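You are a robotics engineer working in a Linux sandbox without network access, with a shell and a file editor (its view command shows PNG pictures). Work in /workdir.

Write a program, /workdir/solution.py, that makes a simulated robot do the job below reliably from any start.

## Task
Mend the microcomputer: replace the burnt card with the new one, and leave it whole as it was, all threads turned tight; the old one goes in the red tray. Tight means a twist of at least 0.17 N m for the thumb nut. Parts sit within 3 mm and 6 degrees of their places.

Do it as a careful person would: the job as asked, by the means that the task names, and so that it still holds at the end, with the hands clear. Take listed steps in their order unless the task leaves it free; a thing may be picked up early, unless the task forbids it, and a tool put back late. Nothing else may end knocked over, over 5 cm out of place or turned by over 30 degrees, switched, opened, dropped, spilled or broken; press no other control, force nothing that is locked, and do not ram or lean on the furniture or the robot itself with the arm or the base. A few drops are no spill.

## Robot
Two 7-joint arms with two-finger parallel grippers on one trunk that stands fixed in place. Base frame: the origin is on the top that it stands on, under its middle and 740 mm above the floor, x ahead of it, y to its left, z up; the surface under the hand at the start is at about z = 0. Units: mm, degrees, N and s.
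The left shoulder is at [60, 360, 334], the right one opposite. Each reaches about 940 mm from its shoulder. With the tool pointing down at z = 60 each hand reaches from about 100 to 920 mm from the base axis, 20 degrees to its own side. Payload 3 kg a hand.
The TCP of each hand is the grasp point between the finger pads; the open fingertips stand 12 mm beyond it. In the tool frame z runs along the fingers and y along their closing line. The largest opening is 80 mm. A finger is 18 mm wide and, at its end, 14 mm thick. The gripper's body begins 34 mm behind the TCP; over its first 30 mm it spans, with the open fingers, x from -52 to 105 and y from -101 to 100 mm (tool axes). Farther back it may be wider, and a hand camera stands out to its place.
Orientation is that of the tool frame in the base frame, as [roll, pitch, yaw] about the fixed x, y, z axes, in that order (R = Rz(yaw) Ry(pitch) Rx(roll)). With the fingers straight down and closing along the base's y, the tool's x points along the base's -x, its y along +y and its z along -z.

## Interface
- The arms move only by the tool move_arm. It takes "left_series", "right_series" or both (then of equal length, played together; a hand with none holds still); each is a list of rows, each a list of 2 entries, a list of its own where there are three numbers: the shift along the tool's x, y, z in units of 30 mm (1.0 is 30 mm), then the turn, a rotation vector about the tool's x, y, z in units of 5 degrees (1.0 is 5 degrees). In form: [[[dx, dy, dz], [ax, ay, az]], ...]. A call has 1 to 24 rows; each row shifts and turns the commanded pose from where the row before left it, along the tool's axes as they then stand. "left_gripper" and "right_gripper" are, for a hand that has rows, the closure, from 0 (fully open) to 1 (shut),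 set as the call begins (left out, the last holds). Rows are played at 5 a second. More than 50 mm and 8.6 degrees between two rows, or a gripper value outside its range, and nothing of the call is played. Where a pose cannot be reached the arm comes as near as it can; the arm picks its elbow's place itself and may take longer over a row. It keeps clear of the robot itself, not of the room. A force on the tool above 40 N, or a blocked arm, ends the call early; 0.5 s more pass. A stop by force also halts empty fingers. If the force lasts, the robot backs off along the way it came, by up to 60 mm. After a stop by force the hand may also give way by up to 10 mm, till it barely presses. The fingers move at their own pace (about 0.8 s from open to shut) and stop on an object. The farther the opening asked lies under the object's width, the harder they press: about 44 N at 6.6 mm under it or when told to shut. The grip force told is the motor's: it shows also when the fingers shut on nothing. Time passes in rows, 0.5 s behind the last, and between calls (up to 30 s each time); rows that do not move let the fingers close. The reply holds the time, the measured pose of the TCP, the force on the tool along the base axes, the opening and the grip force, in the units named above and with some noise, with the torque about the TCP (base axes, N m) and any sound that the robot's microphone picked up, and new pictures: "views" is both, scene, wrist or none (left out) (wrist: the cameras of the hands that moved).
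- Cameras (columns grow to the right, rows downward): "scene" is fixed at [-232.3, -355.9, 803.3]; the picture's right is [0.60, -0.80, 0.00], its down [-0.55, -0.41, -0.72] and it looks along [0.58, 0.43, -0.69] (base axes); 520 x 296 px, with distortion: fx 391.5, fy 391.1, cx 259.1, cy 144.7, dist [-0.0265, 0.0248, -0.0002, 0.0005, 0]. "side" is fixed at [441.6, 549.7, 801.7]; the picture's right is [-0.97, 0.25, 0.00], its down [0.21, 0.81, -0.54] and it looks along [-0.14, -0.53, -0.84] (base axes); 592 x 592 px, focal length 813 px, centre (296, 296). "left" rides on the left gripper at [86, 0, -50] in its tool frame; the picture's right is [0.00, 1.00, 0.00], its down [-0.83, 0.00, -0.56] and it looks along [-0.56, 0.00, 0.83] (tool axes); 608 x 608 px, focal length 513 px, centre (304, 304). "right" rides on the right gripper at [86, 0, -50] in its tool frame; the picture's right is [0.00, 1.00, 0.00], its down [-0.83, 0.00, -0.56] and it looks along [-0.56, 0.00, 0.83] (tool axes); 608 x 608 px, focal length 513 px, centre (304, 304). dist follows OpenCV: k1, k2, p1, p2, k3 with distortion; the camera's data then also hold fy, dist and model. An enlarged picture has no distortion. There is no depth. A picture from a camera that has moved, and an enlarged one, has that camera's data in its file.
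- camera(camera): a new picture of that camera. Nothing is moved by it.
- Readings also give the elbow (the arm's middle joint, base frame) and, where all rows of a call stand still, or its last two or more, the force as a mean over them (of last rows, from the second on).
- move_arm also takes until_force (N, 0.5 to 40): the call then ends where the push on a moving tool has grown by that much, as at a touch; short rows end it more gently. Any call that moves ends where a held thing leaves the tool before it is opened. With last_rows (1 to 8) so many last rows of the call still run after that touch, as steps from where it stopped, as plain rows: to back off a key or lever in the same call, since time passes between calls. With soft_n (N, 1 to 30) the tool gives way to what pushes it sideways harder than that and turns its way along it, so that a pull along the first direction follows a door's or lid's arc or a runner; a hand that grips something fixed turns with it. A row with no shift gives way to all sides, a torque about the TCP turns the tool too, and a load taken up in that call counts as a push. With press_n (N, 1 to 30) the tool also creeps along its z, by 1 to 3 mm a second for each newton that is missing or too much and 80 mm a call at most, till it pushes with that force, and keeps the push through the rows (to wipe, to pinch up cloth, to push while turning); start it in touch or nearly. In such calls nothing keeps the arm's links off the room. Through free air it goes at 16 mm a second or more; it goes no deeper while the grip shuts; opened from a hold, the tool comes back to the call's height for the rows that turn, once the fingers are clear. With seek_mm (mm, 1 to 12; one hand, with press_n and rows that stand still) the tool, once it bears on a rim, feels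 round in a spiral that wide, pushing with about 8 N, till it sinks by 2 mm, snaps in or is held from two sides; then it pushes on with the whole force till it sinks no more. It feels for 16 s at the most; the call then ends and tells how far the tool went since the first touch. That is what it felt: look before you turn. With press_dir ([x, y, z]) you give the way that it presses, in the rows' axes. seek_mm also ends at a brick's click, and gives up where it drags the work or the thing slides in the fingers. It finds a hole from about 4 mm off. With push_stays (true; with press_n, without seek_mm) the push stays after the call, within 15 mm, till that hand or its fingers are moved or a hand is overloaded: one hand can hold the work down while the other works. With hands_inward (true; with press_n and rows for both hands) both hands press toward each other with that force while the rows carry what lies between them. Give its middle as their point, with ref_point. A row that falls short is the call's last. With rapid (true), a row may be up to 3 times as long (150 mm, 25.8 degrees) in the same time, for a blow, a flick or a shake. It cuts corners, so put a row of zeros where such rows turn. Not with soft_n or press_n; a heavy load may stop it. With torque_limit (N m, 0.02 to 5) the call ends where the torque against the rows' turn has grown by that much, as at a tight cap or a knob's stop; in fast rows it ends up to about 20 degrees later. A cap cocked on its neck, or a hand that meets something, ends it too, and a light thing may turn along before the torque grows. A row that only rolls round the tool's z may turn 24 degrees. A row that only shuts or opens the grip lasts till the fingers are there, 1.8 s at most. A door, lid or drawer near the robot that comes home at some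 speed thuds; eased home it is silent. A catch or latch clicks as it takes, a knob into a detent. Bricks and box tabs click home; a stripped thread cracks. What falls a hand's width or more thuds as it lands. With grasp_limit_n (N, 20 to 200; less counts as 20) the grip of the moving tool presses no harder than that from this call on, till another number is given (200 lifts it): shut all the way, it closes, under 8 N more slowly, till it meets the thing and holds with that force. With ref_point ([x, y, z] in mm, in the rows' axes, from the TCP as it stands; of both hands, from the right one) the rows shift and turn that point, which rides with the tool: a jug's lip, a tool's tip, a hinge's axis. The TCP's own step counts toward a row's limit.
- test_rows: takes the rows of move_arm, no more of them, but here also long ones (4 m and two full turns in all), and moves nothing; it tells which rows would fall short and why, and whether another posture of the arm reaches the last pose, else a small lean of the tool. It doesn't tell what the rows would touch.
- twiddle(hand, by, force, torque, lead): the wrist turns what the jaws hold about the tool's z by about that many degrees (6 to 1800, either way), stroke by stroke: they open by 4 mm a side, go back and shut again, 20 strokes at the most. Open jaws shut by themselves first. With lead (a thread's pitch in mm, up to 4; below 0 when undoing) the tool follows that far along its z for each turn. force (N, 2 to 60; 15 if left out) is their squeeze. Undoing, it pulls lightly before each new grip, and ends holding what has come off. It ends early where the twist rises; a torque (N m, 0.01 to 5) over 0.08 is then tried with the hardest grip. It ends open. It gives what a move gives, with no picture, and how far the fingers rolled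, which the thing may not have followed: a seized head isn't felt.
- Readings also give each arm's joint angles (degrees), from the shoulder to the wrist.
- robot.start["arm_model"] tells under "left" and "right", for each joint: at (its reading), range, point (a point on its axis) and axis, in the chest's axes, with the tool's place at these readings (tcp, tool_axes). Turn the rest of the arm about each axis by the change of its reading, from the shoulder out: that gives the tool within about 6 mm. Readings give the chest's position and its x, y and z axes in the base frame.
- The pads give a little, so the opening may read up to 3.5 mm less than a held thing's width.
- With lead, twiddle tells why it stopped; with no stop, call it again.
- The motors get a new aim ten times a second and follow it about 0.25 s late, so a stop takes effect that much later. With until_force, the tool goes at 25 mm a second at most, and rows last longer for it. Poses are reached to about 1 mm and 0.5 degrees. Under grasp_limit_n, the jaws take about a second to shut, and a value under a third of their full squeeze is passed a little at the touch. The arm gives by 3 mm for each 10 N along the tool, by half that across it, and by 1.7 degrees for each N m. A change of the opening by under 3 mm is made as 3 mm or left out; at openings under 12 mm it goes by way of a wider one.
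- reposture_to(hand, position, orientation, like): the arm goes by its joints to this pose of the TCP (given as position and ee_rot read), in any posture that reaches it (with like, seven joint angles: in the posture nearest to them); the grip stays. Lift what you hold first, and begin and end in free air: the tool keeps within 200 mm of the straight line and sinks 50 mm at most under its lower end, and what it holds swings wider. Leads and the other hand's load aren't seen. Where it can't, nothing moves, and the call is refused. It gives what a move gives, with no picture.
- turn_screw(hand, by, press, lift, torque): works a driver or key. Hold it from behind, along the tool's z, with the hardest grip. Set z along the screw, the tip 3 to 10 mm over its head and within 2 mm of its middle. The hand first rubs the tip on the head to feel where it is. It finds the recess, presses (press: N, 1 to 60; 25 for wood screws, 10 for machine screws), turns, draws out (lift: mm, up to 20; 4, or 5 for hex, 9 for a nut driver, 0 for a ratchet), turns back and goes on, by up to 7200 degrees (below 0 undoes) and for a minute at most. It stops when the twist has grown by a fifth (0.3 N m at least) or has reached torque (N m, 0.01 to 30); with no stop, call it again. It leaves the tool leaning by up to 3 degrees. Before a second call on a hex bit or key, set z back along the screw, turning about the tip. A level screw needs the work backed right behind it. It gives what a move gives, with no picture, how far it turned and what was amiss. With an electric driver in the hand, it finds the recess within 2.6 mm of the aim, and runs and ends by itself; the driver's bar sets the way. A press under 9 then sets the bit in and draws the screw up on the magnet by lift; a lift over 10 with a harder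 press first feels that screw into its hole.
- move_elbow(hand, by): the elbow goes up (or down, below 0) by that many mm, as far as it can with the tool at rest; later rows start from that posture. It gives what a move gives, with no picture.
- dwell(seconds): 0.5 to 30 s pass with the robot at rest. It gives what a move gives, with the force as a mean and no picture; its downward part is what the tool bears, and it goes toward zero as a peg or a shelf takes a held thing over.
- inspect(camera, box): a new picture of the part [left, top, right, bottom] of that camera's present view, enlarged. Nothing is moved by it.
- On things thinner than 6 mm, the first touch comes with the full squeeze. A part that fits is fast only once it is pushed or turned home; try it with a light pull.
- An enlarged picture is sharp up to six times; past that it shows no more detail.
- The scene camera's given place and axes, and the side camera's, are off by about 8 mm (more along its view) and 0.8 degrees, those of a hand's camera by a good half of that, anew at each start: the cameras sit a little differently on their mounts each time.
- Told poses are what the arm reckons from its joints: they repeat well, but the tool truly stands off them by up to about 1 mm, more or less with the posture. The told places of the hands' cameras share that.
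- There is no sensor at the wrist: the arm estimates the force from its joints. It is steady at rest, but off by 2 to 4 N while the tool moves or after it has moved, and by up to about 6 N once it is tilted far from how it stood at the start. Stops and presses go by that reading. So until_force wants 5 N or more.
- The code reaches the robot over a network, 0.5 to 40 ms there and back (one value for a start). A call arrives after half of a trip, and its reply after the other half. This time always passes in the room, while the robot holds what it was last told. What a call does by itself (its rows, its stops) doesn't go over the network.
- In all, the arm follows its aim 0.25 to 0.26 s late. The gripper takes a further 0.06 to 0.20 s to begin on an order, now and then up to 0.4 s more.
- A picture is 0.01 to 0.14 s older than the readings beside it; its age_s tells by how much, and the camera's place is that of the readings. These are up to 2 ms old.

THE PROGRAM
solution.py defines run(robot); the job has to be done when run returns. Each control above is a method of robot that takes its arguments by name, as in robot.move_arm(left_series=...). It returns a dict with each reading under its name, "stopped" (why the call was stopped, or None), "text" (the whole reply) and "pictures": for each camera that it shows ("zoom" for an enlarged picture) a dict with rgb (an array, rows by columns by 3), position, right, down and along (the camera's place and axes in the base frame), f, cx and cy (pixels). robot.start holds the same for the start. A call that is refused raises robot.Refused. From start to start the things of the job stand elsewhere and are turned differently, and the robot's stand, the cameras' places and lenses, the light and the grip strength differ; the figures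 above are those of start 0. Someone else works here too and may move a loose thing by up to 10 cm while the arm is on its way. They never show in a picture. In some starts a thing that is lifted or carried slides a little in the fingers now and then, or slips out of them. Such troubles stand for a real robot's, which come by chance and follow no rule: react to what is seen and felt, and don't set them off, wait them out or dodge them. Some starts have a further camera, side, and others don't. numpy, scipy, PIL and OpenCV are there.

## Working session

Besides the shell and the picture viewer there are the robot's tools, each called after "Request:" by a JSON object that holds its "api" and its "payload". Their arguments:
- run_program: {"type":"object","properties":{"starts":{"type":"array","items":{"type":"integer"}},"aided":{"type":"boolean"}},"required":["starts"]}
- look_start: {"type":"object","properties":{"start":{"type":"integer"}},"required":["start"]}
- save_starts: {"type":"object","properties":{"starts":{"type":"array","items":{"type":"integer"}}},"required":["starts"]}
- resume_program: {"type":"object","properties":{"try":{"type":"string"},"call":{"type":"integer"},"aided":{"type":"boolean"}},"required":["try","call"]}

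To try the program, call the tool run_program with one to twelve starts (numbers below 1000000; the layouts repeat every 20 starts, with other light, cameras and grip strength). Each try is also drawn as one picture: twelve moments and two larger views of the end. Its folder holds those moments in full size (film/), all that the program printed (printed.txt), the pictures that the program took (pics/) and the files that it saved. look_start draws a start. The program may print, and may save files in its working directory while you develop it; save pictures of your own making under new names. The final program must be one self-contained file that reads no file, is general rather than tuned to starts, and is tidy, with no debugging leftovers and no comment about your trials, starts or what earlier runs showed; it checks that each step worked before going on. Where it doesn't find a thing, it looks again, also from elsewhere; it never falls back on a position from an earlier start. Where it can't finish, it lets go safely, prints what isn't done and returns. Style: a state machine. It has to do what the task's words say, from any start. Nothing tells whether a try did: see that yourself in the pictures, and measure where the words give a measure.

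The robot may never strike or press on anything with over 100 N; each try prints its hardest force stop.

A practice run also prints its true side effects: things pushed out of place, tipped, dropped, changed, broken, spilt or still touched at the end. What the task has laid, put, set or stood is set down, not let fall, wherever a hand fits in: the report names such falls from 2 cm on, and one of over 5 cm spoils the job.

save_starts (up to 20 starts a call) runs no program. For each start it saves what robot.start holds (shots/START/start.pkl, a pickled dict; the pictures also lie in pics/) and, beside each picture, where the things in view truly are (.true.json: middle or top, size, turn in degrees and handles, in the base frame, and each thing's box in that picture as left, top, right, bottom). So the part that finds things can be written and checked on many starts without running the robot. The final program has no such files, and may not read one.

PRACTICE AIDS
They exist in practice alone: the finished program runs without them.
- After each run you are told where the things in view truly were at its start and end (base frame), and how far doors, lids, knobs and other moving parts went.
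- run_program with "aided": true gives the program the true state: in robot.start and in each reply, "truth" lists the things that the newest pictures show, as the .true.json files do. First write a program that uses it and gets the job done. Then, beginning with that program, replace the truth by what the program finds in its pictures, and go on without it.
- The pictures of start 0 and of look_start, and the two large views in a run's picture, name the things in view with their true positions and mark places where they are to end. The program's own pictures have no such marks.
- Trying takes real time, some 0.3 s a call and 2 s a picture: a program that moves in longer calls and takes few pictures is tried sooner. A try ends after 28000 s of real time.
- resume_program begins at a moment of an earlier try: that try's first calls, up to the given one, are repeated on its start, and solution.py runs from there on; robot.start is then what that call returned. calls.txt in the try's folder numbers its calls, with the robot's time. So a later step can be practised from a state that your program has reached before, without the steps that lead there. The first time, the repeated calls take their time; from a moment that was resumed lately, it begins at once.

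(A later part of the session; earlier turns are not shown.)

Request:
{"api": "run_program", "payload": {"starts": [130,131,132,133,134,135,136,137,138,139,140,141]}}

```text
start 130: the program ran to its end; ended at 919 s after 477 calls; force stops 0; side effects: none; picture: runs/028_start130/film.png
truly, at the start (base frame, mm): cage lid middle [280.0, 90.0, 115.0], turned -90.0 degrees; processor card middle [280.0, 132.0, 66.0], turned -90.0 degrees; new card middle [144.0, 150.0, 41.0], turned -61.0 degrees; program card middle [280.0, 76.0, 66.0], turned -90.0 degrees; serial card middle [280.0, 48.0, 66.0], turned -90.0 degrees; thumb nut middle [280.0, 162.0, 114.0], turned -90.0 degrees; thumb nut middle [280.0, 18.0, 114.0], turned -90.0 degrees; burnt card middle [280.0, 104.0, 66.0], turned -90.0 degrees; red tray top [174.0, -77.0, 4.0], turned 93.0 degrees; leaflet middle [527.0, 119.0, 133.0], turned -86.0 degrees; white rig board middle [423.0, -260.0, 11.0], turned -88.0 degrees; red rig board middle [333.0, -260.0, 11.0], turned -93.0 degrees
truly, at the end (base frame, mm): cage lid middle [280.0, 90.0, 115.0], turned -89.0 degrees; processor card middle [278.0, 132.0, 66.0], turned -89.0 degrees; new card middle [279.0, 104.0, 66.0], turned -89.0 degrees; program card middle [279.0, 76.0, 66.0], turned -89.0 degrees; serial card middle [280.0, 48.0, 66.0], turned -89.0 degrees; thumb nut middle [278.0, 162.0, 114.0], turned 93.0 degrees; thumb nut middle [280.0, 18.0, 114.0], turned -168.0 degrees; burnt card middle [158.0, -79.0, 9.0], turned 179.0 degrees; red tray top [174.0, -77.0, 4.0], turned 93.0 degrees; white kit box left side middle [159.0, -1032.0, 2.0], turned to 0.0 degrees (shut 90.0, open 0.0); white kit box left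 front ear middle [61.0, -1032.0, 2.0], turned to -0.0 degrees (shut 90.0, open 0.0); pink chip case middle [267.0, -954.0, 10.0], turned -95.0 degrees; black cartridge middle [270.0, -876.0, 9.0], turned -84.0 degrees; white kit box left back ear middle [254.0, -1032.0, 2.0], turned to 0.0 degrees (shut 90.0, open 0.0); white kit box middle [159.0, -1140.0, 2.0], turned -90.0 degrees; white kit box front wall middle [63.0, -1140.0, 2.0], turned to -0.0 degrees (shut 90.0, open 0.0)
truly, parts that move: white kit box left side turns from 90 (shut) to 0 (open) degrees: 0 at the start, 0 to 0 on the way, 0 at the end; white kit box left front ear turns from 90 (shut) to 0 (open) degrees: -0 at the start, -0 to -0 on the way, -0 at the end; white kit box left back ear turns from 90 (shut) to 0 (open) degrees: 0 at the start, 0 to 0 on the way, 0 at the end; white kit box front wall turns from 90 (shut) to 0 (open) degrees: -0 at the start, -0 to -0 on the way, -0 at the end
set the left nut on its stud: the left nut slipped out of the fingers
The microcomputer is mended.

start 131: the program ran to its end; ended at 829 s after 438 calls; force stops 0; side effects: none; picture: runs/028_start131/film.png
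truly, at the start (base frame, mm): cage lid middle [280.0, -10.0, 115.0], turned -90.0 degrees; new card middle [308.0, 138.0, 41.0], turned -113.0 degrees; thumb nut middle [280.0, 62.0, 114.0], turned -90.0 degrees; thumb nut middle [280.0, -82.0, 114.0], turned -90.0 degrees; red tray top [307.0, -196.0, 4.0], turned 97.0 degrees; leaflet middle [640.0, -520.0, 133.0], turned -90.0 degrees; leaflet middle [549.0, -6.0, 133.0], turned -102.0 degrees; white rig board middle [423.0, -360.0, 11.0], turned -88.0 degrees; card stand middle [309.0, 138.0, 22.0], turned -113.0 degrees; red rig board middle [333.0, -360.0, 11.0], turned -93.0 degrees; rig base middle [355.0, -520.0, 48.0], turned -90.0 degrees; card cage middle [280.0, -10.0, 58.0], turned -90.0 degrees; red tray middle [307.0, -196.0, 13.0], turned -83.0 degrees; nylon spacer middle [261.0, -307.0, 8.0], turned -90.0 degrees
truly, at the end (base frame, mm): cage lid middle [279.0, -13.0, 115.0], turned -89.0 degrees; new card middle [278.0, 1.0, 66.0], turned -89.0 degrees; program card middle [279.0, -27.0, 66.0], turned -89.0 degrees; serial card middle [279.0, -55.0, 66.0], turned -89.0 degrees; thumb nut middle [278.0, 59.0, 114.0], turned -136.0 degrees; thumb nut middle [280.0, -85.0, 114.0], turned -41.0 degrees; burnt card middle [300.0, -207.0, 7.0], turned -122.0 degrees; red tray top [307.0, -196.0, 4.0], turned 97.0 degrees; black cartridge middle [270.0, -976.0, 9.0], turned -84.0 degrees; pink chip case middle [267.0, -1054.0, 10.0], turned -95.0 degrees; white kit box left side middle [159.0, -1132.0, 2.0], turned to 0.0 degrees (shut 90.0, open 0.0); white kit box left front ear middle [61.0, -1132.0, 2.0], turned to -0.0 degrees (shut 90.0, open 0.0)
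truly, parts that move: white kit box left side turns from 90 (shut) to 0 (open) degrees: 0 at the start, 0 to 0 on the way, 0 at the end; white kit box left front ear turns from 90 (shut) to 0 (open) degrees: -0 at the start, -0 to -0 on the way, -0 at the end
The microcomputer is mended.

start 132: the program ran to its end; ended at 857 s after 445 calls; force stops 0; side effects: none; picture: runs/028_start132/film.png
truly, at the start (base frame, mm): cage lid middle [230.0, 40.0, 115.0], turned -90.0 degrees; processor card middle [230.0, 82.0, 66.0], turned -90.0 degrees; new card middle [269.0, 215.0, 41.0], turned -66.0 degrees; program card middle [230.0, 26.0, 66.0], turned -90.0 degrees; serial card middle [230.0, -2.0, 66.0], turned -90.0 degrees; thumb nut middle [230.0, 112.0, 114.0], turned -90.0 degrees; thumb nut middle [230.0, -32.0, 114.0], turned -90.0 degrees; burnt card middle [230.0, 54.0, 66.0], turned -90.0 degrees; red tray top [247.0, -162.0, 4.0], turned 0.0 degrees; leaflet middle [590.0, -470.0, 133.0], turned -90.0 degrees; leaflet middle [501.0, 22.0, 133.0], turned -106.0 degrees; white rig board middle [373.0, -310.0, 11.0], turned -88.0 degrees; card stand middle [269.0, 215.0, 22.0], turned -66.0 degrees
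truly, at the end (base frame, mm): cage lid middle [228.0, 38.0, 115.0], turned -90.0 degrees; processor card middle [228.0, 81.0, 66.0], turned -90.0 degrees; new card middle [228.0, 53.0, 66.0], turned -90.0 degrees; program card middle [228.0, 25.0, 66.0], turned -90.0 degrees; serial card middle [228.0, -3.0, 66.0], turned -90.0 degrees; thumb nut middle [227.0, 111.0, 114.0], turned -123.0 degrees; thumb nut middle [228.0, -33.0, 114.0], turned -169.0 degrees; burnt card middle [244.0, -172.0, 7.0], turned -119.0 degrees; red tray top [248.0, -163.0, 4.0], turned 0.0 degrees; black cartridge middle [220.0, -926.0, 9.0], turned -84.0 degrees; pink chip case middle [217.0, -1004.0, 10.0], turned -95.0 degrees; white kit box left side middle [108.0, -1082.0, 2.0], turned to 0.0 degrees (shut 90.0, open 0.0); white kit box left back ear middle [203.0, -1082.0, 2.0], turned to 0.0 degrees (shut 90.0, open 0.0); white kit box left front ear middle [10.0, -1082.0, 2.0], turned to -0.0 degrees (shut 90.0, open 0.0)
truly, parts that move: white kit box left back ear turns from 90 (shut) to 0 (open) degrees: 0 at the start, 0 to 0 on the way, 0 at the end; white kit box left side turns from 90 (shut) to 0 (open) degrees: 0 at the start, 0 to 0 on the way, 0 at the end; white kit box left front ear turns from 90 (shut) to 0 (open) degrees: -0 at the start, -0 to -0 on the way, -0 at the end
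The microcomputer is mended.

start 133: the program ran to its end; ended at 845 s after 443 calls; force stops 0; side effects: none; picture: runs/028_start133/film.png
truly, at the start (base frame, mm): cage lid middle [280.0, 40.0, 115.0], turned -90.0 degrees; processor card middle [280.0, 82.0, 66.0], turned -90.0 degrees; new card middle [292.0, 207.0, 41.0], turned -72.0 degrees; program card middle [280.0, 26.0, 66.0], turned -90.0 degrees; thumb nut middle [280.0, 112.0, 114.0], turned -90.0 degrees; thumb nut middle [280.0, -32.0, 114.0], turned -90.0 degrees; burnt card middle [280.0, 54.0, 66.0], turned -90.0 degrees; red tray top [332.0, -161.0, 4.0], turned 86.0 degrees; leaflet middle [577.0, 145.0, 133.0], turned -71.0 degrees; white rig board middle [423.0, -310.0, 11.0], turned -88.0 degrees; red tray middle [332.0, -161.0, 13.0], turned -94.0 degrees; red rig board middle [333.0, -310.0, 11.0], turned -93.0 degrees; leaflet middle [640.0, -470.0, 133.0], turned -90.0 degrees; nylon spacer middle [261.0, -257.0, 8.0], turned -90.0 degrees; card cage middle [280.0, 40.0, 58.0], turned -90.0 degrees
truly, at the end (base frame, mm): cage lid middle [277.0, 38.0, 115.0], turned -90.0 degrees; processor card middle [277.0, 81.0, 66.0], turned -90.0 degrees; new card middle [277.0, 53.0, 66.0], turned -90.0 degrees; program card middle [277.0, 25.0, 66.0], turned -90.0 degrees; serial card middle [277.0, -3.0, 66.0], turned -90.0 degrees; thumb nut middle [277.0, 111.0, 114.0], turned 96.0 degrees; thumb nut middle [277.0, -33.0, 114.0], turned -119.0 degrees; burnt card middle [327.0, -173.0, 7.0], turned -112.0 degrees; red tray top [332.0, -162.0, 4.0], turned 86.0 degrees; black cartridge middle [270.0, -926.0, 9.0], turned -84.0 degrees; white kit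 box left side middle [159.0, -1082.0, 2.0], turned to 0.0 degrees (shut 90.0, open 0.0); white kit box left front ear middle [61.0, -1082.0, 2.0], turned to -0.0 degrees (shut 90.0, open 0.0); pink chip case middle [267.0, -1004.0, 10.0], turned -95.0 degrees; white kit box left back ear middle [254.0, -1082.0, 2.0], turned to 0.0 degrees (shut 90.0, open 0.0)
truly, parts that move: white kit box left side turns from 90 (shut) to 0 (open) degrees: 0 at the start, 0 to 0 on the way, 0 at the end; white kit box left front ear turns from 90 (shut) to 0 (open) degrees: -0 at the start, -0 to -0 on the way, -0 at the end; white kit box left back ear turns from 90 (shut) to 0 (open) degrees: 0 at the start, 0 to 0 on the way, 0 at the end
The microcomputer is mended.

start 134: the program ran to its end; ended at 909 s after 494 calls; force stops 0; side effects: none; picture: runs/028_start134/film.png
truly, at the start (base frame, mm): cage lid middle [230.0, -10.0, 115.0], turned -90.0 degrees; processor card middle [230.0, 32.0, 66.0], turned -90.0 degrees; new card middle [145.0, 136.0, 41.0], turned -127.0 degrees; program card middle [230.0, -24.0, 66.0], turned -90.0 degrees; serial card middle [230.0, -52.0, 66.0], turned -90.0 degrees; thumb nut middle [230.0, 62.0, 114.0], turned -90.0 degrees; thumb nut middle [230.0, -82.0, 114.0], turned -90.0 degrees; burnt card middle [230.0, 4.0, 66.0], turned -90.0 degrees; red tray top [290.0, -222.0, 4.0], turned 96.0 degrees; leaflet middle [544.0, -53.0, 133.0], turned -77.0 degrees; white rig board middle [373.0, -360.0, 11.0], turned -88.0 degrees; red tray middle [290.0, -222.0, 13.0], turned -84.0 degrees; red rig board middle [283.0, -360.0, 11.0], turned -93.0 degrees; leaflet middle [590.0, -520.0, 133.0],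 turned -90.0 degrees; nylon spacer middle [211.0, -307.0, 8.0], turned -90.0 degrees; card cage middle [230.0, -10.0, 58.0], turned -90.0 degrees
truly, at the end (base frame, mm): cage lid middle [230.0, -11.0, 115.0], turned -90.0 degrees; processor card middle [230.0, 31.0, 66.0], turned -90.0 degrees; new card middle [230.0, 3.0, 66.0], turned -90.0 degrees; program card middle [230.0, -25.0, 66.0], turned -90.0 degrees; serial card middle [230.0, -53.0, 66.0], turned -90.0 degrees; thumb nut middle [230.0, 61.0, 114.0], turned 141.0 degrees; thumb nut middle [230.0, -83.0, 114.0], turned 180.0 degrees; burnt card middle [287.0, -235.0, 7.0], turned -103.0 degrees; red tray top [290.0, -223.0, 4.0], turned 96.0 degrees; black cartridge middle [220.0, -976.0, 9.0], turned -84.0 degrees; pink chip case middle [217.0, -1054.0, 10.0], turned -95.0 degrees; white kit box left side middle [109.0, -1132.0, 2.0], turned to 0.0 degrees (shut 90.0, open 0.0); white kit box left back ear middle [204.0, -1132.0, 2.0], turned to 0.0 degrees (shut 90.0, open 0.0); white kit box left front ear middle [11.0, -1132.0, 2.0], turned to -0.0 degrees (shut 90.0, open 0.0)
truly, parts that move: white kit box left side turns from 90 (shut) to 0 (open) degrees: 0 at the start, 0 to 0 on the way, 0 at the end; white kit box left back ear turns from 90 (shut) to 0 (open) degrees: 0 at the start, 0 to 0 on the way, 0 at the end; white kit box left front ear turns from 90 (shut) to 0 (open) degrees: -0 at the start, -0 to -0 on the way, -0 at the end
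put the new card in its slot: the new card slipped out of the fingers
set the right nut on its stud: the right nut is not where it was
The microcomputer is mended.

start 135: the program ran to its end; ended at 831 s after 469 calls; force stops 0; side effects: none; picture: runs/028_start135/film.png
truly, at the start (base frame, mm): cage lid middle [180.0, -10.0, 115.0], turned -90.0 degrees; processor card middle [180.0, 32.0, 66.0], turned -90.0 degrees; new card middle [128.0, 171.0, 41.0], turned -86.0 degrees; program card middle [180.0, -24.0, 66.0], turned -90.0 degrees; serial card middle [180.0, -52.0, 66.0], turned -90.0 degrees; thumb nut middle [180.0, 62.0, 114.0], turned -90.0 degrees; thumb nut middle [180.0, -82.0, 114.0], turned -90.0 degrees; burnt card middle [180.0, 4.0, 66.0], turned -90.0 degrees; red tray top [140.0, -199.0, 4.0], turned 114.0 degrees; leaflet middle [540.0, -520.0, 133.0], turned -90.0 degrees; leaflet middle [417.0, -26.0, 133.0], turned -72.0 degrees; white rig board middle [323.0, -360.0, 11.0], turned -88.0 degrees
truly, at the end (base frame, mm): cage lid middle [177.0, -8.0, 115.0], turned -91.0 degrees; processor card middle [178.0, 34.0, 66.0], turned -91.0 degrees; new card middle [178.0, 6.0, 66.0], turned -91.0 degrees; program card middle [177.0, -22.0, 66.0], turned -91.0 degrees; serial card middle [177.0, -50.0, 66.0], turned -91.0 degrees; thumb nut middle [179.0, 64.0, 114.0], turned -169.0 degrees; thumb nut middle [176.0, -80.0, 114.0], turned -80.0 degrees; burnt card middle [129.0, -208.0, 7.0], turned -134.0 degrees; red tray top [140.0, -199.0, 4.0], turned 114.0 degrees; black cartridge middle [170.0, -976.0, 9.0], turned -84.0 degrees; pink chip case middle [167.0, -1054.0, 10.0], turned -95.0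 degrees; white kit box left back ear middle [154.0, -1132.0, 2.0], turned to 0.0 degrees (shut 90.0, open 0.0); white kit box left side middle [59.0, -1132.0, 2.0], turned to 0.0 degrees (shut 90.0, open 0.0)
truly, parts that move: white kit box left back ear turns from 90 (shut) to 0 (open) degrees: 0 at the start, 0 to 0 on the way, 0 at the end; white kit box left side turns from 90 (shut) to 0 (open) degrees: 0 at the start, 0 to 0 on the way, 0 at the end
lay the burnt card in the tray: something was in the way of the burnt card
put the new card in its slot: the new card does not go into its slot
The microcomputer is mended.

start 136: the program ran to its end; ended at 817 s after 432 calls; force stops 0; side effects: none; picture: runs/028_start136/film.png
truly, at the start (base frame, mm): cage lid middle [280.0, 90.0, 115.0], turned -90.0 degrees; processor card middle [280.0, 132.0, 66.0], turned -90.0 degrees; new card middle [152.0, 185.0, 41.0], turned -81.0 degrees; program card middle [280.0, 76.0, 66.0], turned -90.0 degrees; serial card middle [280.0, 48.0, 66.0], turned -90.0 degrees; thumb nut middle [280.0, 162.0, 114.0], turned -90.0 degrees; thumb nut middle [280.0, 18.0, 114.0], turned -90.0 degrees; burnt card middle [280.0, 104.0, 66.0], turned -90.0 degrees; red tray top [326.0, -106.0, 4.0], turned 92.0 degrees; leaflet middle [574.0, 127.0, 133.0], turned -108.0 degrees; white rig board middle [423.0, -260.0, 11.0], turned -88.0 degrees; leaflet middle [640.0, -420.0, 133.0], turned -90.0 degrees; card cage middle [280.0, 90.0, 58.0], turned -90.0 degrees; red tray middle [326.0, -106.0, 13.0], turned -88.0 degrees; red rig board middle [333.0, -260.0, 11.0], turned -93.0 degrees
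truly, at the end (base frame, mm): cage lid middle [280.0, 89.0, 115.0], turned -91.0 degrees; processor card middle [281.0, 131.0, 66.0], turned -91.0 degrees; new card middle [280.0, 103.0, 66.0], turned -91.0 degrees; program card middle [280.0, 75.0, 66.0], turned -91.0 degrees; serial card middle [279.0, 47.0, 66.0], turned -91.0 degrees; thumb nut middle [281.0, 161.0, 114.0], turned 142.0 degrees; thumb nut middle [279.0, 17.0, 114.0], turned 178.0 degrees; burnt card middle [321.0, -117.0, 7.0], turned -117.0 degrees; red tray top [326.0, -106.0, 4.0], turned 92.0 degrees; white kit box left side middle [159.0, -1032.0, 2.0], turned to 0.0 degrees (shut 90.0, open 0.0); white kit box left front ear middle [61.0, -1032.0, 2.0], turned to -0.0 degrees (shut 90.0, open 0.0); pink chip case middle [267.0, -954.0, 10.0], turned -95.0 degrees; black cartridge middle [270.0, -876.0, 9.0], turned -84.0 degrees; white kit box left back ear middle [254.0, -1032.0, 2.0], turned to 0.0 degrees (shut 90.0, open 0.0); white kit box middle [159.0, -1140.0, 2.0], turned -90.0 degrees; white kit box front wall middle [63.0, -1140.0, 2.0], turned to -0.0 degrees (shut 90.0, open 0.0)
truly, parts that move: white kit box left side turns from 90 (shut) to 0 (open) degrees: 0 at the start, 0 to 0 on the way, 0 at the end; white kit box front wall turns from 90 (shut) to 0 (open) degrees: -0 at the start, -0 to -0 on the way, -0 at the end; white kit box left front ear turns from 90 (shut) to 0 (open) degrees: -0 at the start, -0 to -0 on the way, -0 at the end; white kit box left back ear turns from 90 (shut) to 0 (open) degrees: 0 at the start, 0 to 0 on the way, 0 at the end
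The microcomputer is mended.

start 137: the program ran to its end; ended at 1162 s after 516 calls; force stops 0; side effects: none; picture: runs/028_start137/film.png
truly, at the start (base frame, mm): cage lid middle [230.0, 40.0, 115.0], turned -90.0 degrees; processor card middle [230.0, 82.0, 66.0], turned -90.0 degrees; new card middle [313.0, 207.0, 41.0], turned -126.0 degrees; program card middle [230.0, 26.0, 66.0], turned -90.0 degrees; serial card middle [230.0, -2.0, 66.0], turned -90.0 degrees; thumb nut middle [230.0, 112.0, 114.0], turned -90.0 degrees; thumb nut middle [230.0, -32.0, 114.0], turned -90.0 degrees; burnt card middle [230.0, 54.0, 66.0], turned -90.0 degrees; red tray top [305.0, -158.0, 4.0], turned 111.0 degrees; leaflet middle [553.0, 69.0, 133.0], turned -94.0 degrees; leaflet middle [590.0, -470.0, 133.0], turned -90.0 degrees; white rig board middle [373.0, -310.0, 11.0], turned -88.0 degrees; card stand middle [313.0, 207.0, 22.0], turned -126.0 degrees; red tray middle [305.0, -158.0, 13.0], turned -69.0 degrees; red rig board middle [283.0, -310.0, 11.0], turned -93.0 degrees
truly, at the end (base frame, mm): cage lid middle [226.0, 37.0, 115.0], turned -94.0 degrees; processor card middle [229.0, 79.0, 66.0], turned -94.0 degrees; new card middle [227.0, 51.0, 66.0], turned -94.0 degrees; program card middle [225.0, 23.0, 66.0], turned -94.0 degrees; serial card middle [223.0, -5.0, 66.0], turned -94.0 degrees; thumb nut middle [230.0, 109.0, 114.0], turned -120.0 degrees; thumb nut middle [221.0, -35.0, 114.0], turned -135.0 degrees; burnt card middle [298.0, -172.0, 7.0], turned -117.0 degrees; red tray top [305.0, -158.0, 4.0], turned 111.0 degrees; black cartridge middle [220.0, -926.0, 9.0], turned -84.0 degrees; pink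 chip case middle [217.0, -1004.0, 10.0], turned -95.0 degrees; white kit box left side middle [109.0, -1082.0, 2.0], turned to 0.0 degrees (shut 90.0, open 0.0); white kit box left back ear middle [204.0, -1082.0, 2.0], turned to 0.0 degrees (shut 90.0, open 0.0); white kit box left front ear middle [11.0, -1082.0, 2.0], turned to -0.0 degrees (shut 90.0, open 0.0)
truly, parts that move: white kit box left side turns from 90 (shut) to 0 (open) degrees: 0 at the start, 0 to 0 on the way, 0 at the end; white kit box left back ear turns from 90 (shut) to 0 (open) degrees: 0 at the start, 0 to 0 on the way, 0 at the end; white kit box left front ear turns from 90 (shut) to 0 (open) degrees: -0 at the start, -0 to -0 on the way, -0 at the end
tighten the right nut: the right nut is not tight yet
tighten the right nut: the right nut is not tight yet
set the left nut on its stud: the left nut is not where it was
The microcomputer is mended.

start 138: the program ran to its end; ended at 835 s after 449 calls; force stops 0; side effects: none; picture: runs/028_start138/film.png
truly, at the start (base frame, mm): cage lid middle [230.0, 90.0, 115.0], turned -90.0 degrees; processor card middle [230.0, 132.0, 66.0], turned -90.0 degrees; new card middle [102.0, 117.0, 41.0], turned -128.0 degrees; program card middle [230.0, 76.0, 66.0], turned -90.0 degrees; serial card middle [230.0, 48.0, 66.0], turned -90.0 degrees; thumb nut middle [230.0, 162.0, 114.0], turned -90.0 degrees; thumb nut middle [230.0, 18.0, 114.0], turned -90.0 degrees; burnt card middle [230.0, 104.0, 66.0], turned -90.0 degrees; red tray top [263.0, -102.0, 4.0], turned 118.0 degrees; leaflet middle [515.0, 185.0, 133.0], turned -85.0 degrees; white rig board middle [373.0, -260.0, 11.0], turned -88.0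 degrees; leaflet middle [590.0, -420.0, 133.0], turned -90.0 degrees; red tray middle [263.0, -102.0, 13.0], turned -62.0 degrees; red rig board middle [283.0, -260.0, 11.0], turned -93.0 degrees; card cage middle [230.0, 90.0, 58.0], turned -90.0 degrees; nylon spacer middle [211.0, -207.0, 8.0], turned -90.0 degrees
truly, at the end (base frame, mm): cage lid middle [228.0, 89.0, 115.0], turned -90.0 degrees; processor card middle [228.0, 132.0, 66.0], turned -90.0 degrees; new card middle [228.0, 104.0, 66.0], turned -90.0 degrees; program card middle [228.0, 76.0, 66.0], turned -90.0 degrees; serial card middle [228.0, 48.0, 66.0], turned -90.0 degrees; thumb nut middle [228.0, 162.0, 114.0], turned 139.0 degrees; thumb nut middle [228.0, 18.0, 114.0], turned -176.0 degrees; burnt card middle [256.0, -116.0, 7.0], turned -120.0 degrees; red tray top [263.0, -103.0, 4.0], turned 118.0 degrees; pink chip case middle [217.0, -954.0, 10.0], turned -95.0 degrees; white kit box left side middle [109.0, -1032.0, 2.0], turned to 0.0 degrees (shut 90.0, open 0.0); black cartridge middle [220.0, -876.0, 9.0], turned -84.0 degrees; white kit box left back ear middle [204.0, -1032.0, 2.0], turned to 0.0 degrees (shut 90.0, open 0.0); white kit box left front ear middle [11.0, -1032.0, 2.0], turned to -0.0 degrees (shut 90.0, open 0.0); teal t-shirt middle [255.0, 790.0, 24.0], its own corners (two of the hem, then the upper outer ends) [[270.0, 781.0, 28.0], [63.0, 824.0, 2.0], [185.0, 892.0, 1.0], [265.0, 888.0, 69.0]], the middle of its top edge [187.0, 943.0, 24.0], 21% lying open; white kit box middle [109.0, -1140.0, 2.0], turned -90.0 degrees
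truly, parts that move: white kit box left side turns from 90 (shut) to 0 (open) degrees: 0 at the start, 0 to 0 on the way, 0 at the end; white kit box left back ear turns from 90 (shut) to 0 (open) degrees: 0 at the start, 0 to 0 on the way, 0 at the end; white kit box left front ear turns from 90 (shut) to 0 (open) degrees: -0 at the start, -0 to -0 on the way, -0 at the end
The microcomputer is mended.

start 139: the program ran to its end; ended at 879 s after 445 calls; force stops 0; side effects: none; picture: runs/028_start139/film.png
truly, at the start (base frame, mm): cage lid middle [230.0, 90.0, 115.0], turned -90.0 degrees; processor card middle [230.0, 132.0, 66.0], turned -90.0 degrees; new card middle [272.0, 271.0, 41.0], turned -87.0 degrees; program card middle [230.0, 76.0, 66.0], turned -90.0 degrees; serial card middle [230.0, 48.0, 66.0], turned -90.0 degrees; thumb nut middle [230.0, 162.0, 114.0], turned -90.0 degrees; thumb nut middle [230.0, 18.0, 114.0], turned -90.0 degrees; burnt card middle [230.0, 104.0, 66.0], turned -90.0 degrees; red tray top [176.0, -107.0, 4.0], turned 90.0 degrees; leaflet middle [517.0, 86.0, 133.0], turned -96.0 degrees; card stand middle [272.0, 271.0, 22.0], turned -87.0 degrees; white rig board middle [373.0, -260.0, 11.0], turned -88.0 degrees; card cage middle [230.0, 90.0, 58.0], turned -90.0 degrees
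truly, at the end (base frame, mm): cage lid middle [227.0, 89.0, 115.0], turned -90.0 degrees; processor card middle [227.0, 132.0, 66.0], turned -90.0 degrees; new card middle [227.0, 104.0, 66.0], turned -90.0 degrees; program card middle [227.0, 76.0, 66.0], turned -90.0 degrees; serial card middle [227.0, 48.0, 66.0], turned -90.0 degrees; thumb nut middle [227.0, 162.0, 114.0], turned 138.0 degrees; thumb nut middle [227.0, 18.0, 114.0], turned -171.0 degrees; burnt card middle [182.0, -123.0, 7.0], turned -68.0 degrees; red tray top [176.0, -107.0, 4.0], turned 90.0 degrees; pink chip case middle [217.0, -954.0, 10.0], turned -95.0 degrees; white kit box left side middle [108.0, -1032.0, 2.0], turned to 0.0 degrees (shut 90.0, open 0.0); black cartridge middle [220.0, -876.0, 9.0], turned -84.0 degrees; white kit box left back ear middle [203.0, -1032.0, 2.0], turned to 0.0 degrees (shut 90.0, open 0.0); white kit box left front ear middle [10.0, -1032.0, 2.0], turned to -0.0 degrees (shut 90.0, open 0.0); teal t-shirt middle [255.0, 790.0, 24.0], its own corners (two of the hem, then the upper outer ends) [[271.0, 781.0, 28.0], [63.0, 824.0, 2.0], [185.0, 892.0, 1.0], [266.0, 888.0, 69.0]], the middle of its top edge [187.0, 943.0, 24.0], 21% lying open; white kit box middle [108.0, -1140.0, 2.0], turned -90.0 degrees
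truly, parts that move: white kit box left side turns from 90 (shut) to 0 (open) degrees: 0 at the start, 0 to 0 on the way, 0 at the end; white kit box left lid wing turns from 90 (shut) to 0 (open) degrees: 0 at the start, 0 to 0 on the way, 0 at the end; white kit box left back ear turns from 90 (shut) to 0 (open) degrees: 0 at the start, 0 to 0 on the way, 0 at the end; white kit box left front ear turns from 90 (shut) to 0 (open) degrees: -0 at the start, -0 to -0 on the way, -0 at the end
The microcomputer is mended.

start 140: the program ran to its end; ended at 883 s after 476 calls; force stops 0; side effects: none; picture: runs/028_start140/film.png
truly, at the start (base frame, mm): cage lid middle [280.0, -10.0, 115.0], turned -90.0 degrees; new card middle [276.0, 155.0, 41.0], turned -83.0 degrees; program card middle [280.0, -24.0, 66.0], turned -90.0 degrees; serial card middle [280.0, -52.0, 66.0], turned -90.0 degrees; thumb nut middle [280.0, 62.0, 114.0], turned -90.0 degrees; thumb nut middle [280.0, -82.0, 114.0], turned -90.0 degrees; burnt card middle [280.0, 4.0, 66.0], turned -90.0 degrees; red tray top [261.0, -205.0, 4.0], turned 100.0 degrees; leaflet middle [511.0, 106.0, 133.0], turned -103.0 degrees; white rig board middle [423.0, -360.0, 11.0], turned -88.0 degrees; red rig board middle [333.0, -360.0, 11.0], turned -93.0 degrees; leaflet middle [640.0, -520.0, 133.0], turned -90.0 degrees; nylon spacer middle [261.0, -307.0, 8.0], turned -90.0 degrees; red tray middle [261.0, -205.0, 13.0], turned -80.0 degrees
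truly, at the end (base frame, mm): cage lid middle [280.0, -10.0, 115.0], turned -91.0 degrees; new card middle [280.0, 4.0, 66.0], turned -91.0 degrees; program card middle [280.0, -24.0, 66.0], turned -91.0 degrees; serial card middle [279.0, -52.0, 66.0], turned -91.0 degrees; thumb nut middle [281.0, 62.0, 114.0], turned -112.0 degrees; thumb nut middle [279.0, -82.0, 114.0], turned -109.0 degrees; burnt card middle [275.0, -217.0, 7.0], turned -54.0 degrees; red tray top [261.0, -205.0, 4.0], turned 100.0 degrees; black cartridge middle [270.0, -976.0, 9.0], turned -84.0 degrees; pink chip case middle [267.0, -1054.0, 10.0], turned -95.0 degrees; white kit box left side middle [159.0, -1132.0, 2.0], turned to 0.0 degrees (shut 90.0, open 0.0); white kit box left front ear middle [61.0, -1132.0, 2.0], turned to -0.0 degrees (shut 90.0, open 0.0)
truly, parts that move: white kit box left side turns from 90 (shut) to 0 (open) degrees: 0 at the start, 0 to 0 on the way, 0 at the end; white kit box left front ear turns from 90 (shut) to 0 (open) degrees: -0 at the start, -0 to -0 on the way, -0 at the end
pull the burnt card: the burnt card slipped out of the fingers
put the lid on: the lid slipped out of the fingers
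The microcomputer is mended.

start 141: the program ran to its end; ended at 829 s after 453 calls; force stops 0; side effects: none; picture: runs/028_start141/film.png
truly, at the start (base frame, mm): cage lid middle [180.0, 40.0, 115.0], turned -90.0 degrees; processor card middle [180.0, 82.0, 66.0], turned -90.0 degrees; new card middle [89.0, 186.0, 41.0], turned -96.0 degrees; program card middle [180.0, 26.0, 66.0], turned -90.0 degrees; serial card middle [180.0, -2.0, 66.0], turned -90.0 degrees; thumb nut middle [180.0, 112.0, 114.0], turned -90.0 degrees; thumb nut middle [180.0, -32.0, 114.0], turned -90.0 degrees; burnt card middle [180.0, 54.0, 66.0], turned -90.0 degrees; red tray top [114.0, -157.0, 4.0], turned 69.0 degrees; leaflet middle [444.0, 163.0, 133.0], turned -86.0 degrees; white rig board middle [323.0, -310.0, 11.0], turned -88.0 degrees; leaflet middle [540.0, -470.0, 133.0], turned -90.0 degrees; red rig board middle [233.0, -310.0, 11.0], turned -93.0 degrees
truly, at the end (base frame, mm): cage lid middle [179.0, 39.0, 115.0], turned -90.0 degrees; processor card middle [179.0, 82.0, 66.0], turned -90.0 degrees; new card middle [179.0, 54.0, 66.0], turned -90.0 degrees; program card middle [179.0, 26.0, 66.0], turned -90.0 degrees; serial card middle [179.0, -2.0, 66.0], turned -90.0 degrees; thumb nut middle [179.0, 112.0, 114.0], turned -3.0 degrees; thumb nut middle [179.0, -32.0, 114.0], turned 16.0 degrees; burnt card middle [117.0, -173.0, 7.0], turned -81.0 degrees; red tray top [114.0, -157.0, 4.0], turned 69.0 degrees; black cartridge middle [170.0, -926.0, 9.0], turned -84.0 degrees; pink chip case middle [167.0, -1004.0, 10.0], turned -95.0 degrees; white kit box left back ear middle [153.0, -1082.0, 2.0], turned to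 0.0 degrees (shut 90.0, open 0.0); white kit box left side middle [58.0, -1082.0, 2.0], turned to 0.0 degrees (shut 90.0, open 0.0); teal t-shirt middle [205.0, 740.0, 24.0], its own corners (two of the hem, then the upper outer ends) [[221.0, 731.0, 28.0], [13.0, 774.0, 2.0], [135.0, 842.0, 1.0], [216.0, 838.0, 69.0]], the middle of its top edge [137.0, 893.0, 24.0], 21% lying open; white kit box left lid wing middle [247.0, -1092.0, 2.0], turned to 0.0 degrees (shut 90.0, open 0.0); white kit box left front ear middle [-40.0, -1082.0, 2.0], turned to -0.0 degrees (shut 90.0, open 0.0)
truly, parts that move: white kit box left back ear turns from 90 (shut) to 0 (open) degrees: 0 at the start, 0 to 0 on the way, 0 at the end; white kit box left side turns from 90 (shut) to 0 (open) degrees: 0 at the start, 0 to 0 on the way, 0 at the end; white kit box left lid wing turns from 90 (shut) to 0 (open) degrees: 0 at the start, 0 to 0 on the way, 0 at the end; white kit box left front ear turns from 90 (shut) to 0 (open) degrees: -0 at the start, -0 to -0 on the way, -0 at the end
set the left nut on its stud: the left nut is not where it was
The microcomputer is mended.
```

```bash
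cd /workdir/dev; mkdir -p v28; cp vis.py lidvis.py arm.py things.py room.py job.py v28/; python build.py final; cp ../solution.py v28/final.py; for d in ../runs/028_*; do echo $d $(grep -c leant $d/log.txt) $(grep -o 'hardest press[^|]*' $d/log.txt | tail -1) $(grep -o 'stops so far[^|]*' $d/log.txt | tail -1) $(grep -c 'out of reach' $d/log.txt) $(grep -o 'heard: [a-z ,]*' $d/log.txt | sort | uniq -c | tr '\n' ' '); done; grep -n 'TROUBLE' ../runs/028_start137/log.txt | head; grep -A1 'STATE tighten' ../runs/028_start137/log.txt | grep STATE
```

```text
2072 lines
../runs/028_start130 0 6 1 heard: pop 1 heard: snap
../runs/028_start131 0 2 1 heard: pop 1 heard: snap
../runs/028_start132 0 4 1 heard: pop 1 heard: snap
../runs/028_start133 0 2 1 heard: pop 1 heard: snap
../runs/028_start134 0 7 1 heard: pop 1 heard: snap
../runs/028_start135 0 stops so far: 1 8 1 heard: pop 1 heard: snap
../runs/028_start136 0 3 1 heard: pop 1 heard: snap
../runs/028_start137 0 9 1 heard: pop 1 heard: snap
../runs/028_start138 2 5 1 heard: pop 1 heard: snap
../runs/028_start139 0 4 1 heard: pop 1 heard: snap
../runs/028_start140 0 9 1 heard: pop 1 heard: snap
../runs/028_start141 3 10 1 heard: pop 1 heard: snap
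618:TROUBLE tighten the right nut the right nut is not tight yet
649:TROUBLE tighten the right nut the right nut is not tight yet
701:TROUBLE set the left nut on its stud the left nut is not where it was
STATE tighten the right nut call 290
STATE tighten the right nut call 353
STATE tighten the right nut call 370
STATE tighten the left nut call 453
```

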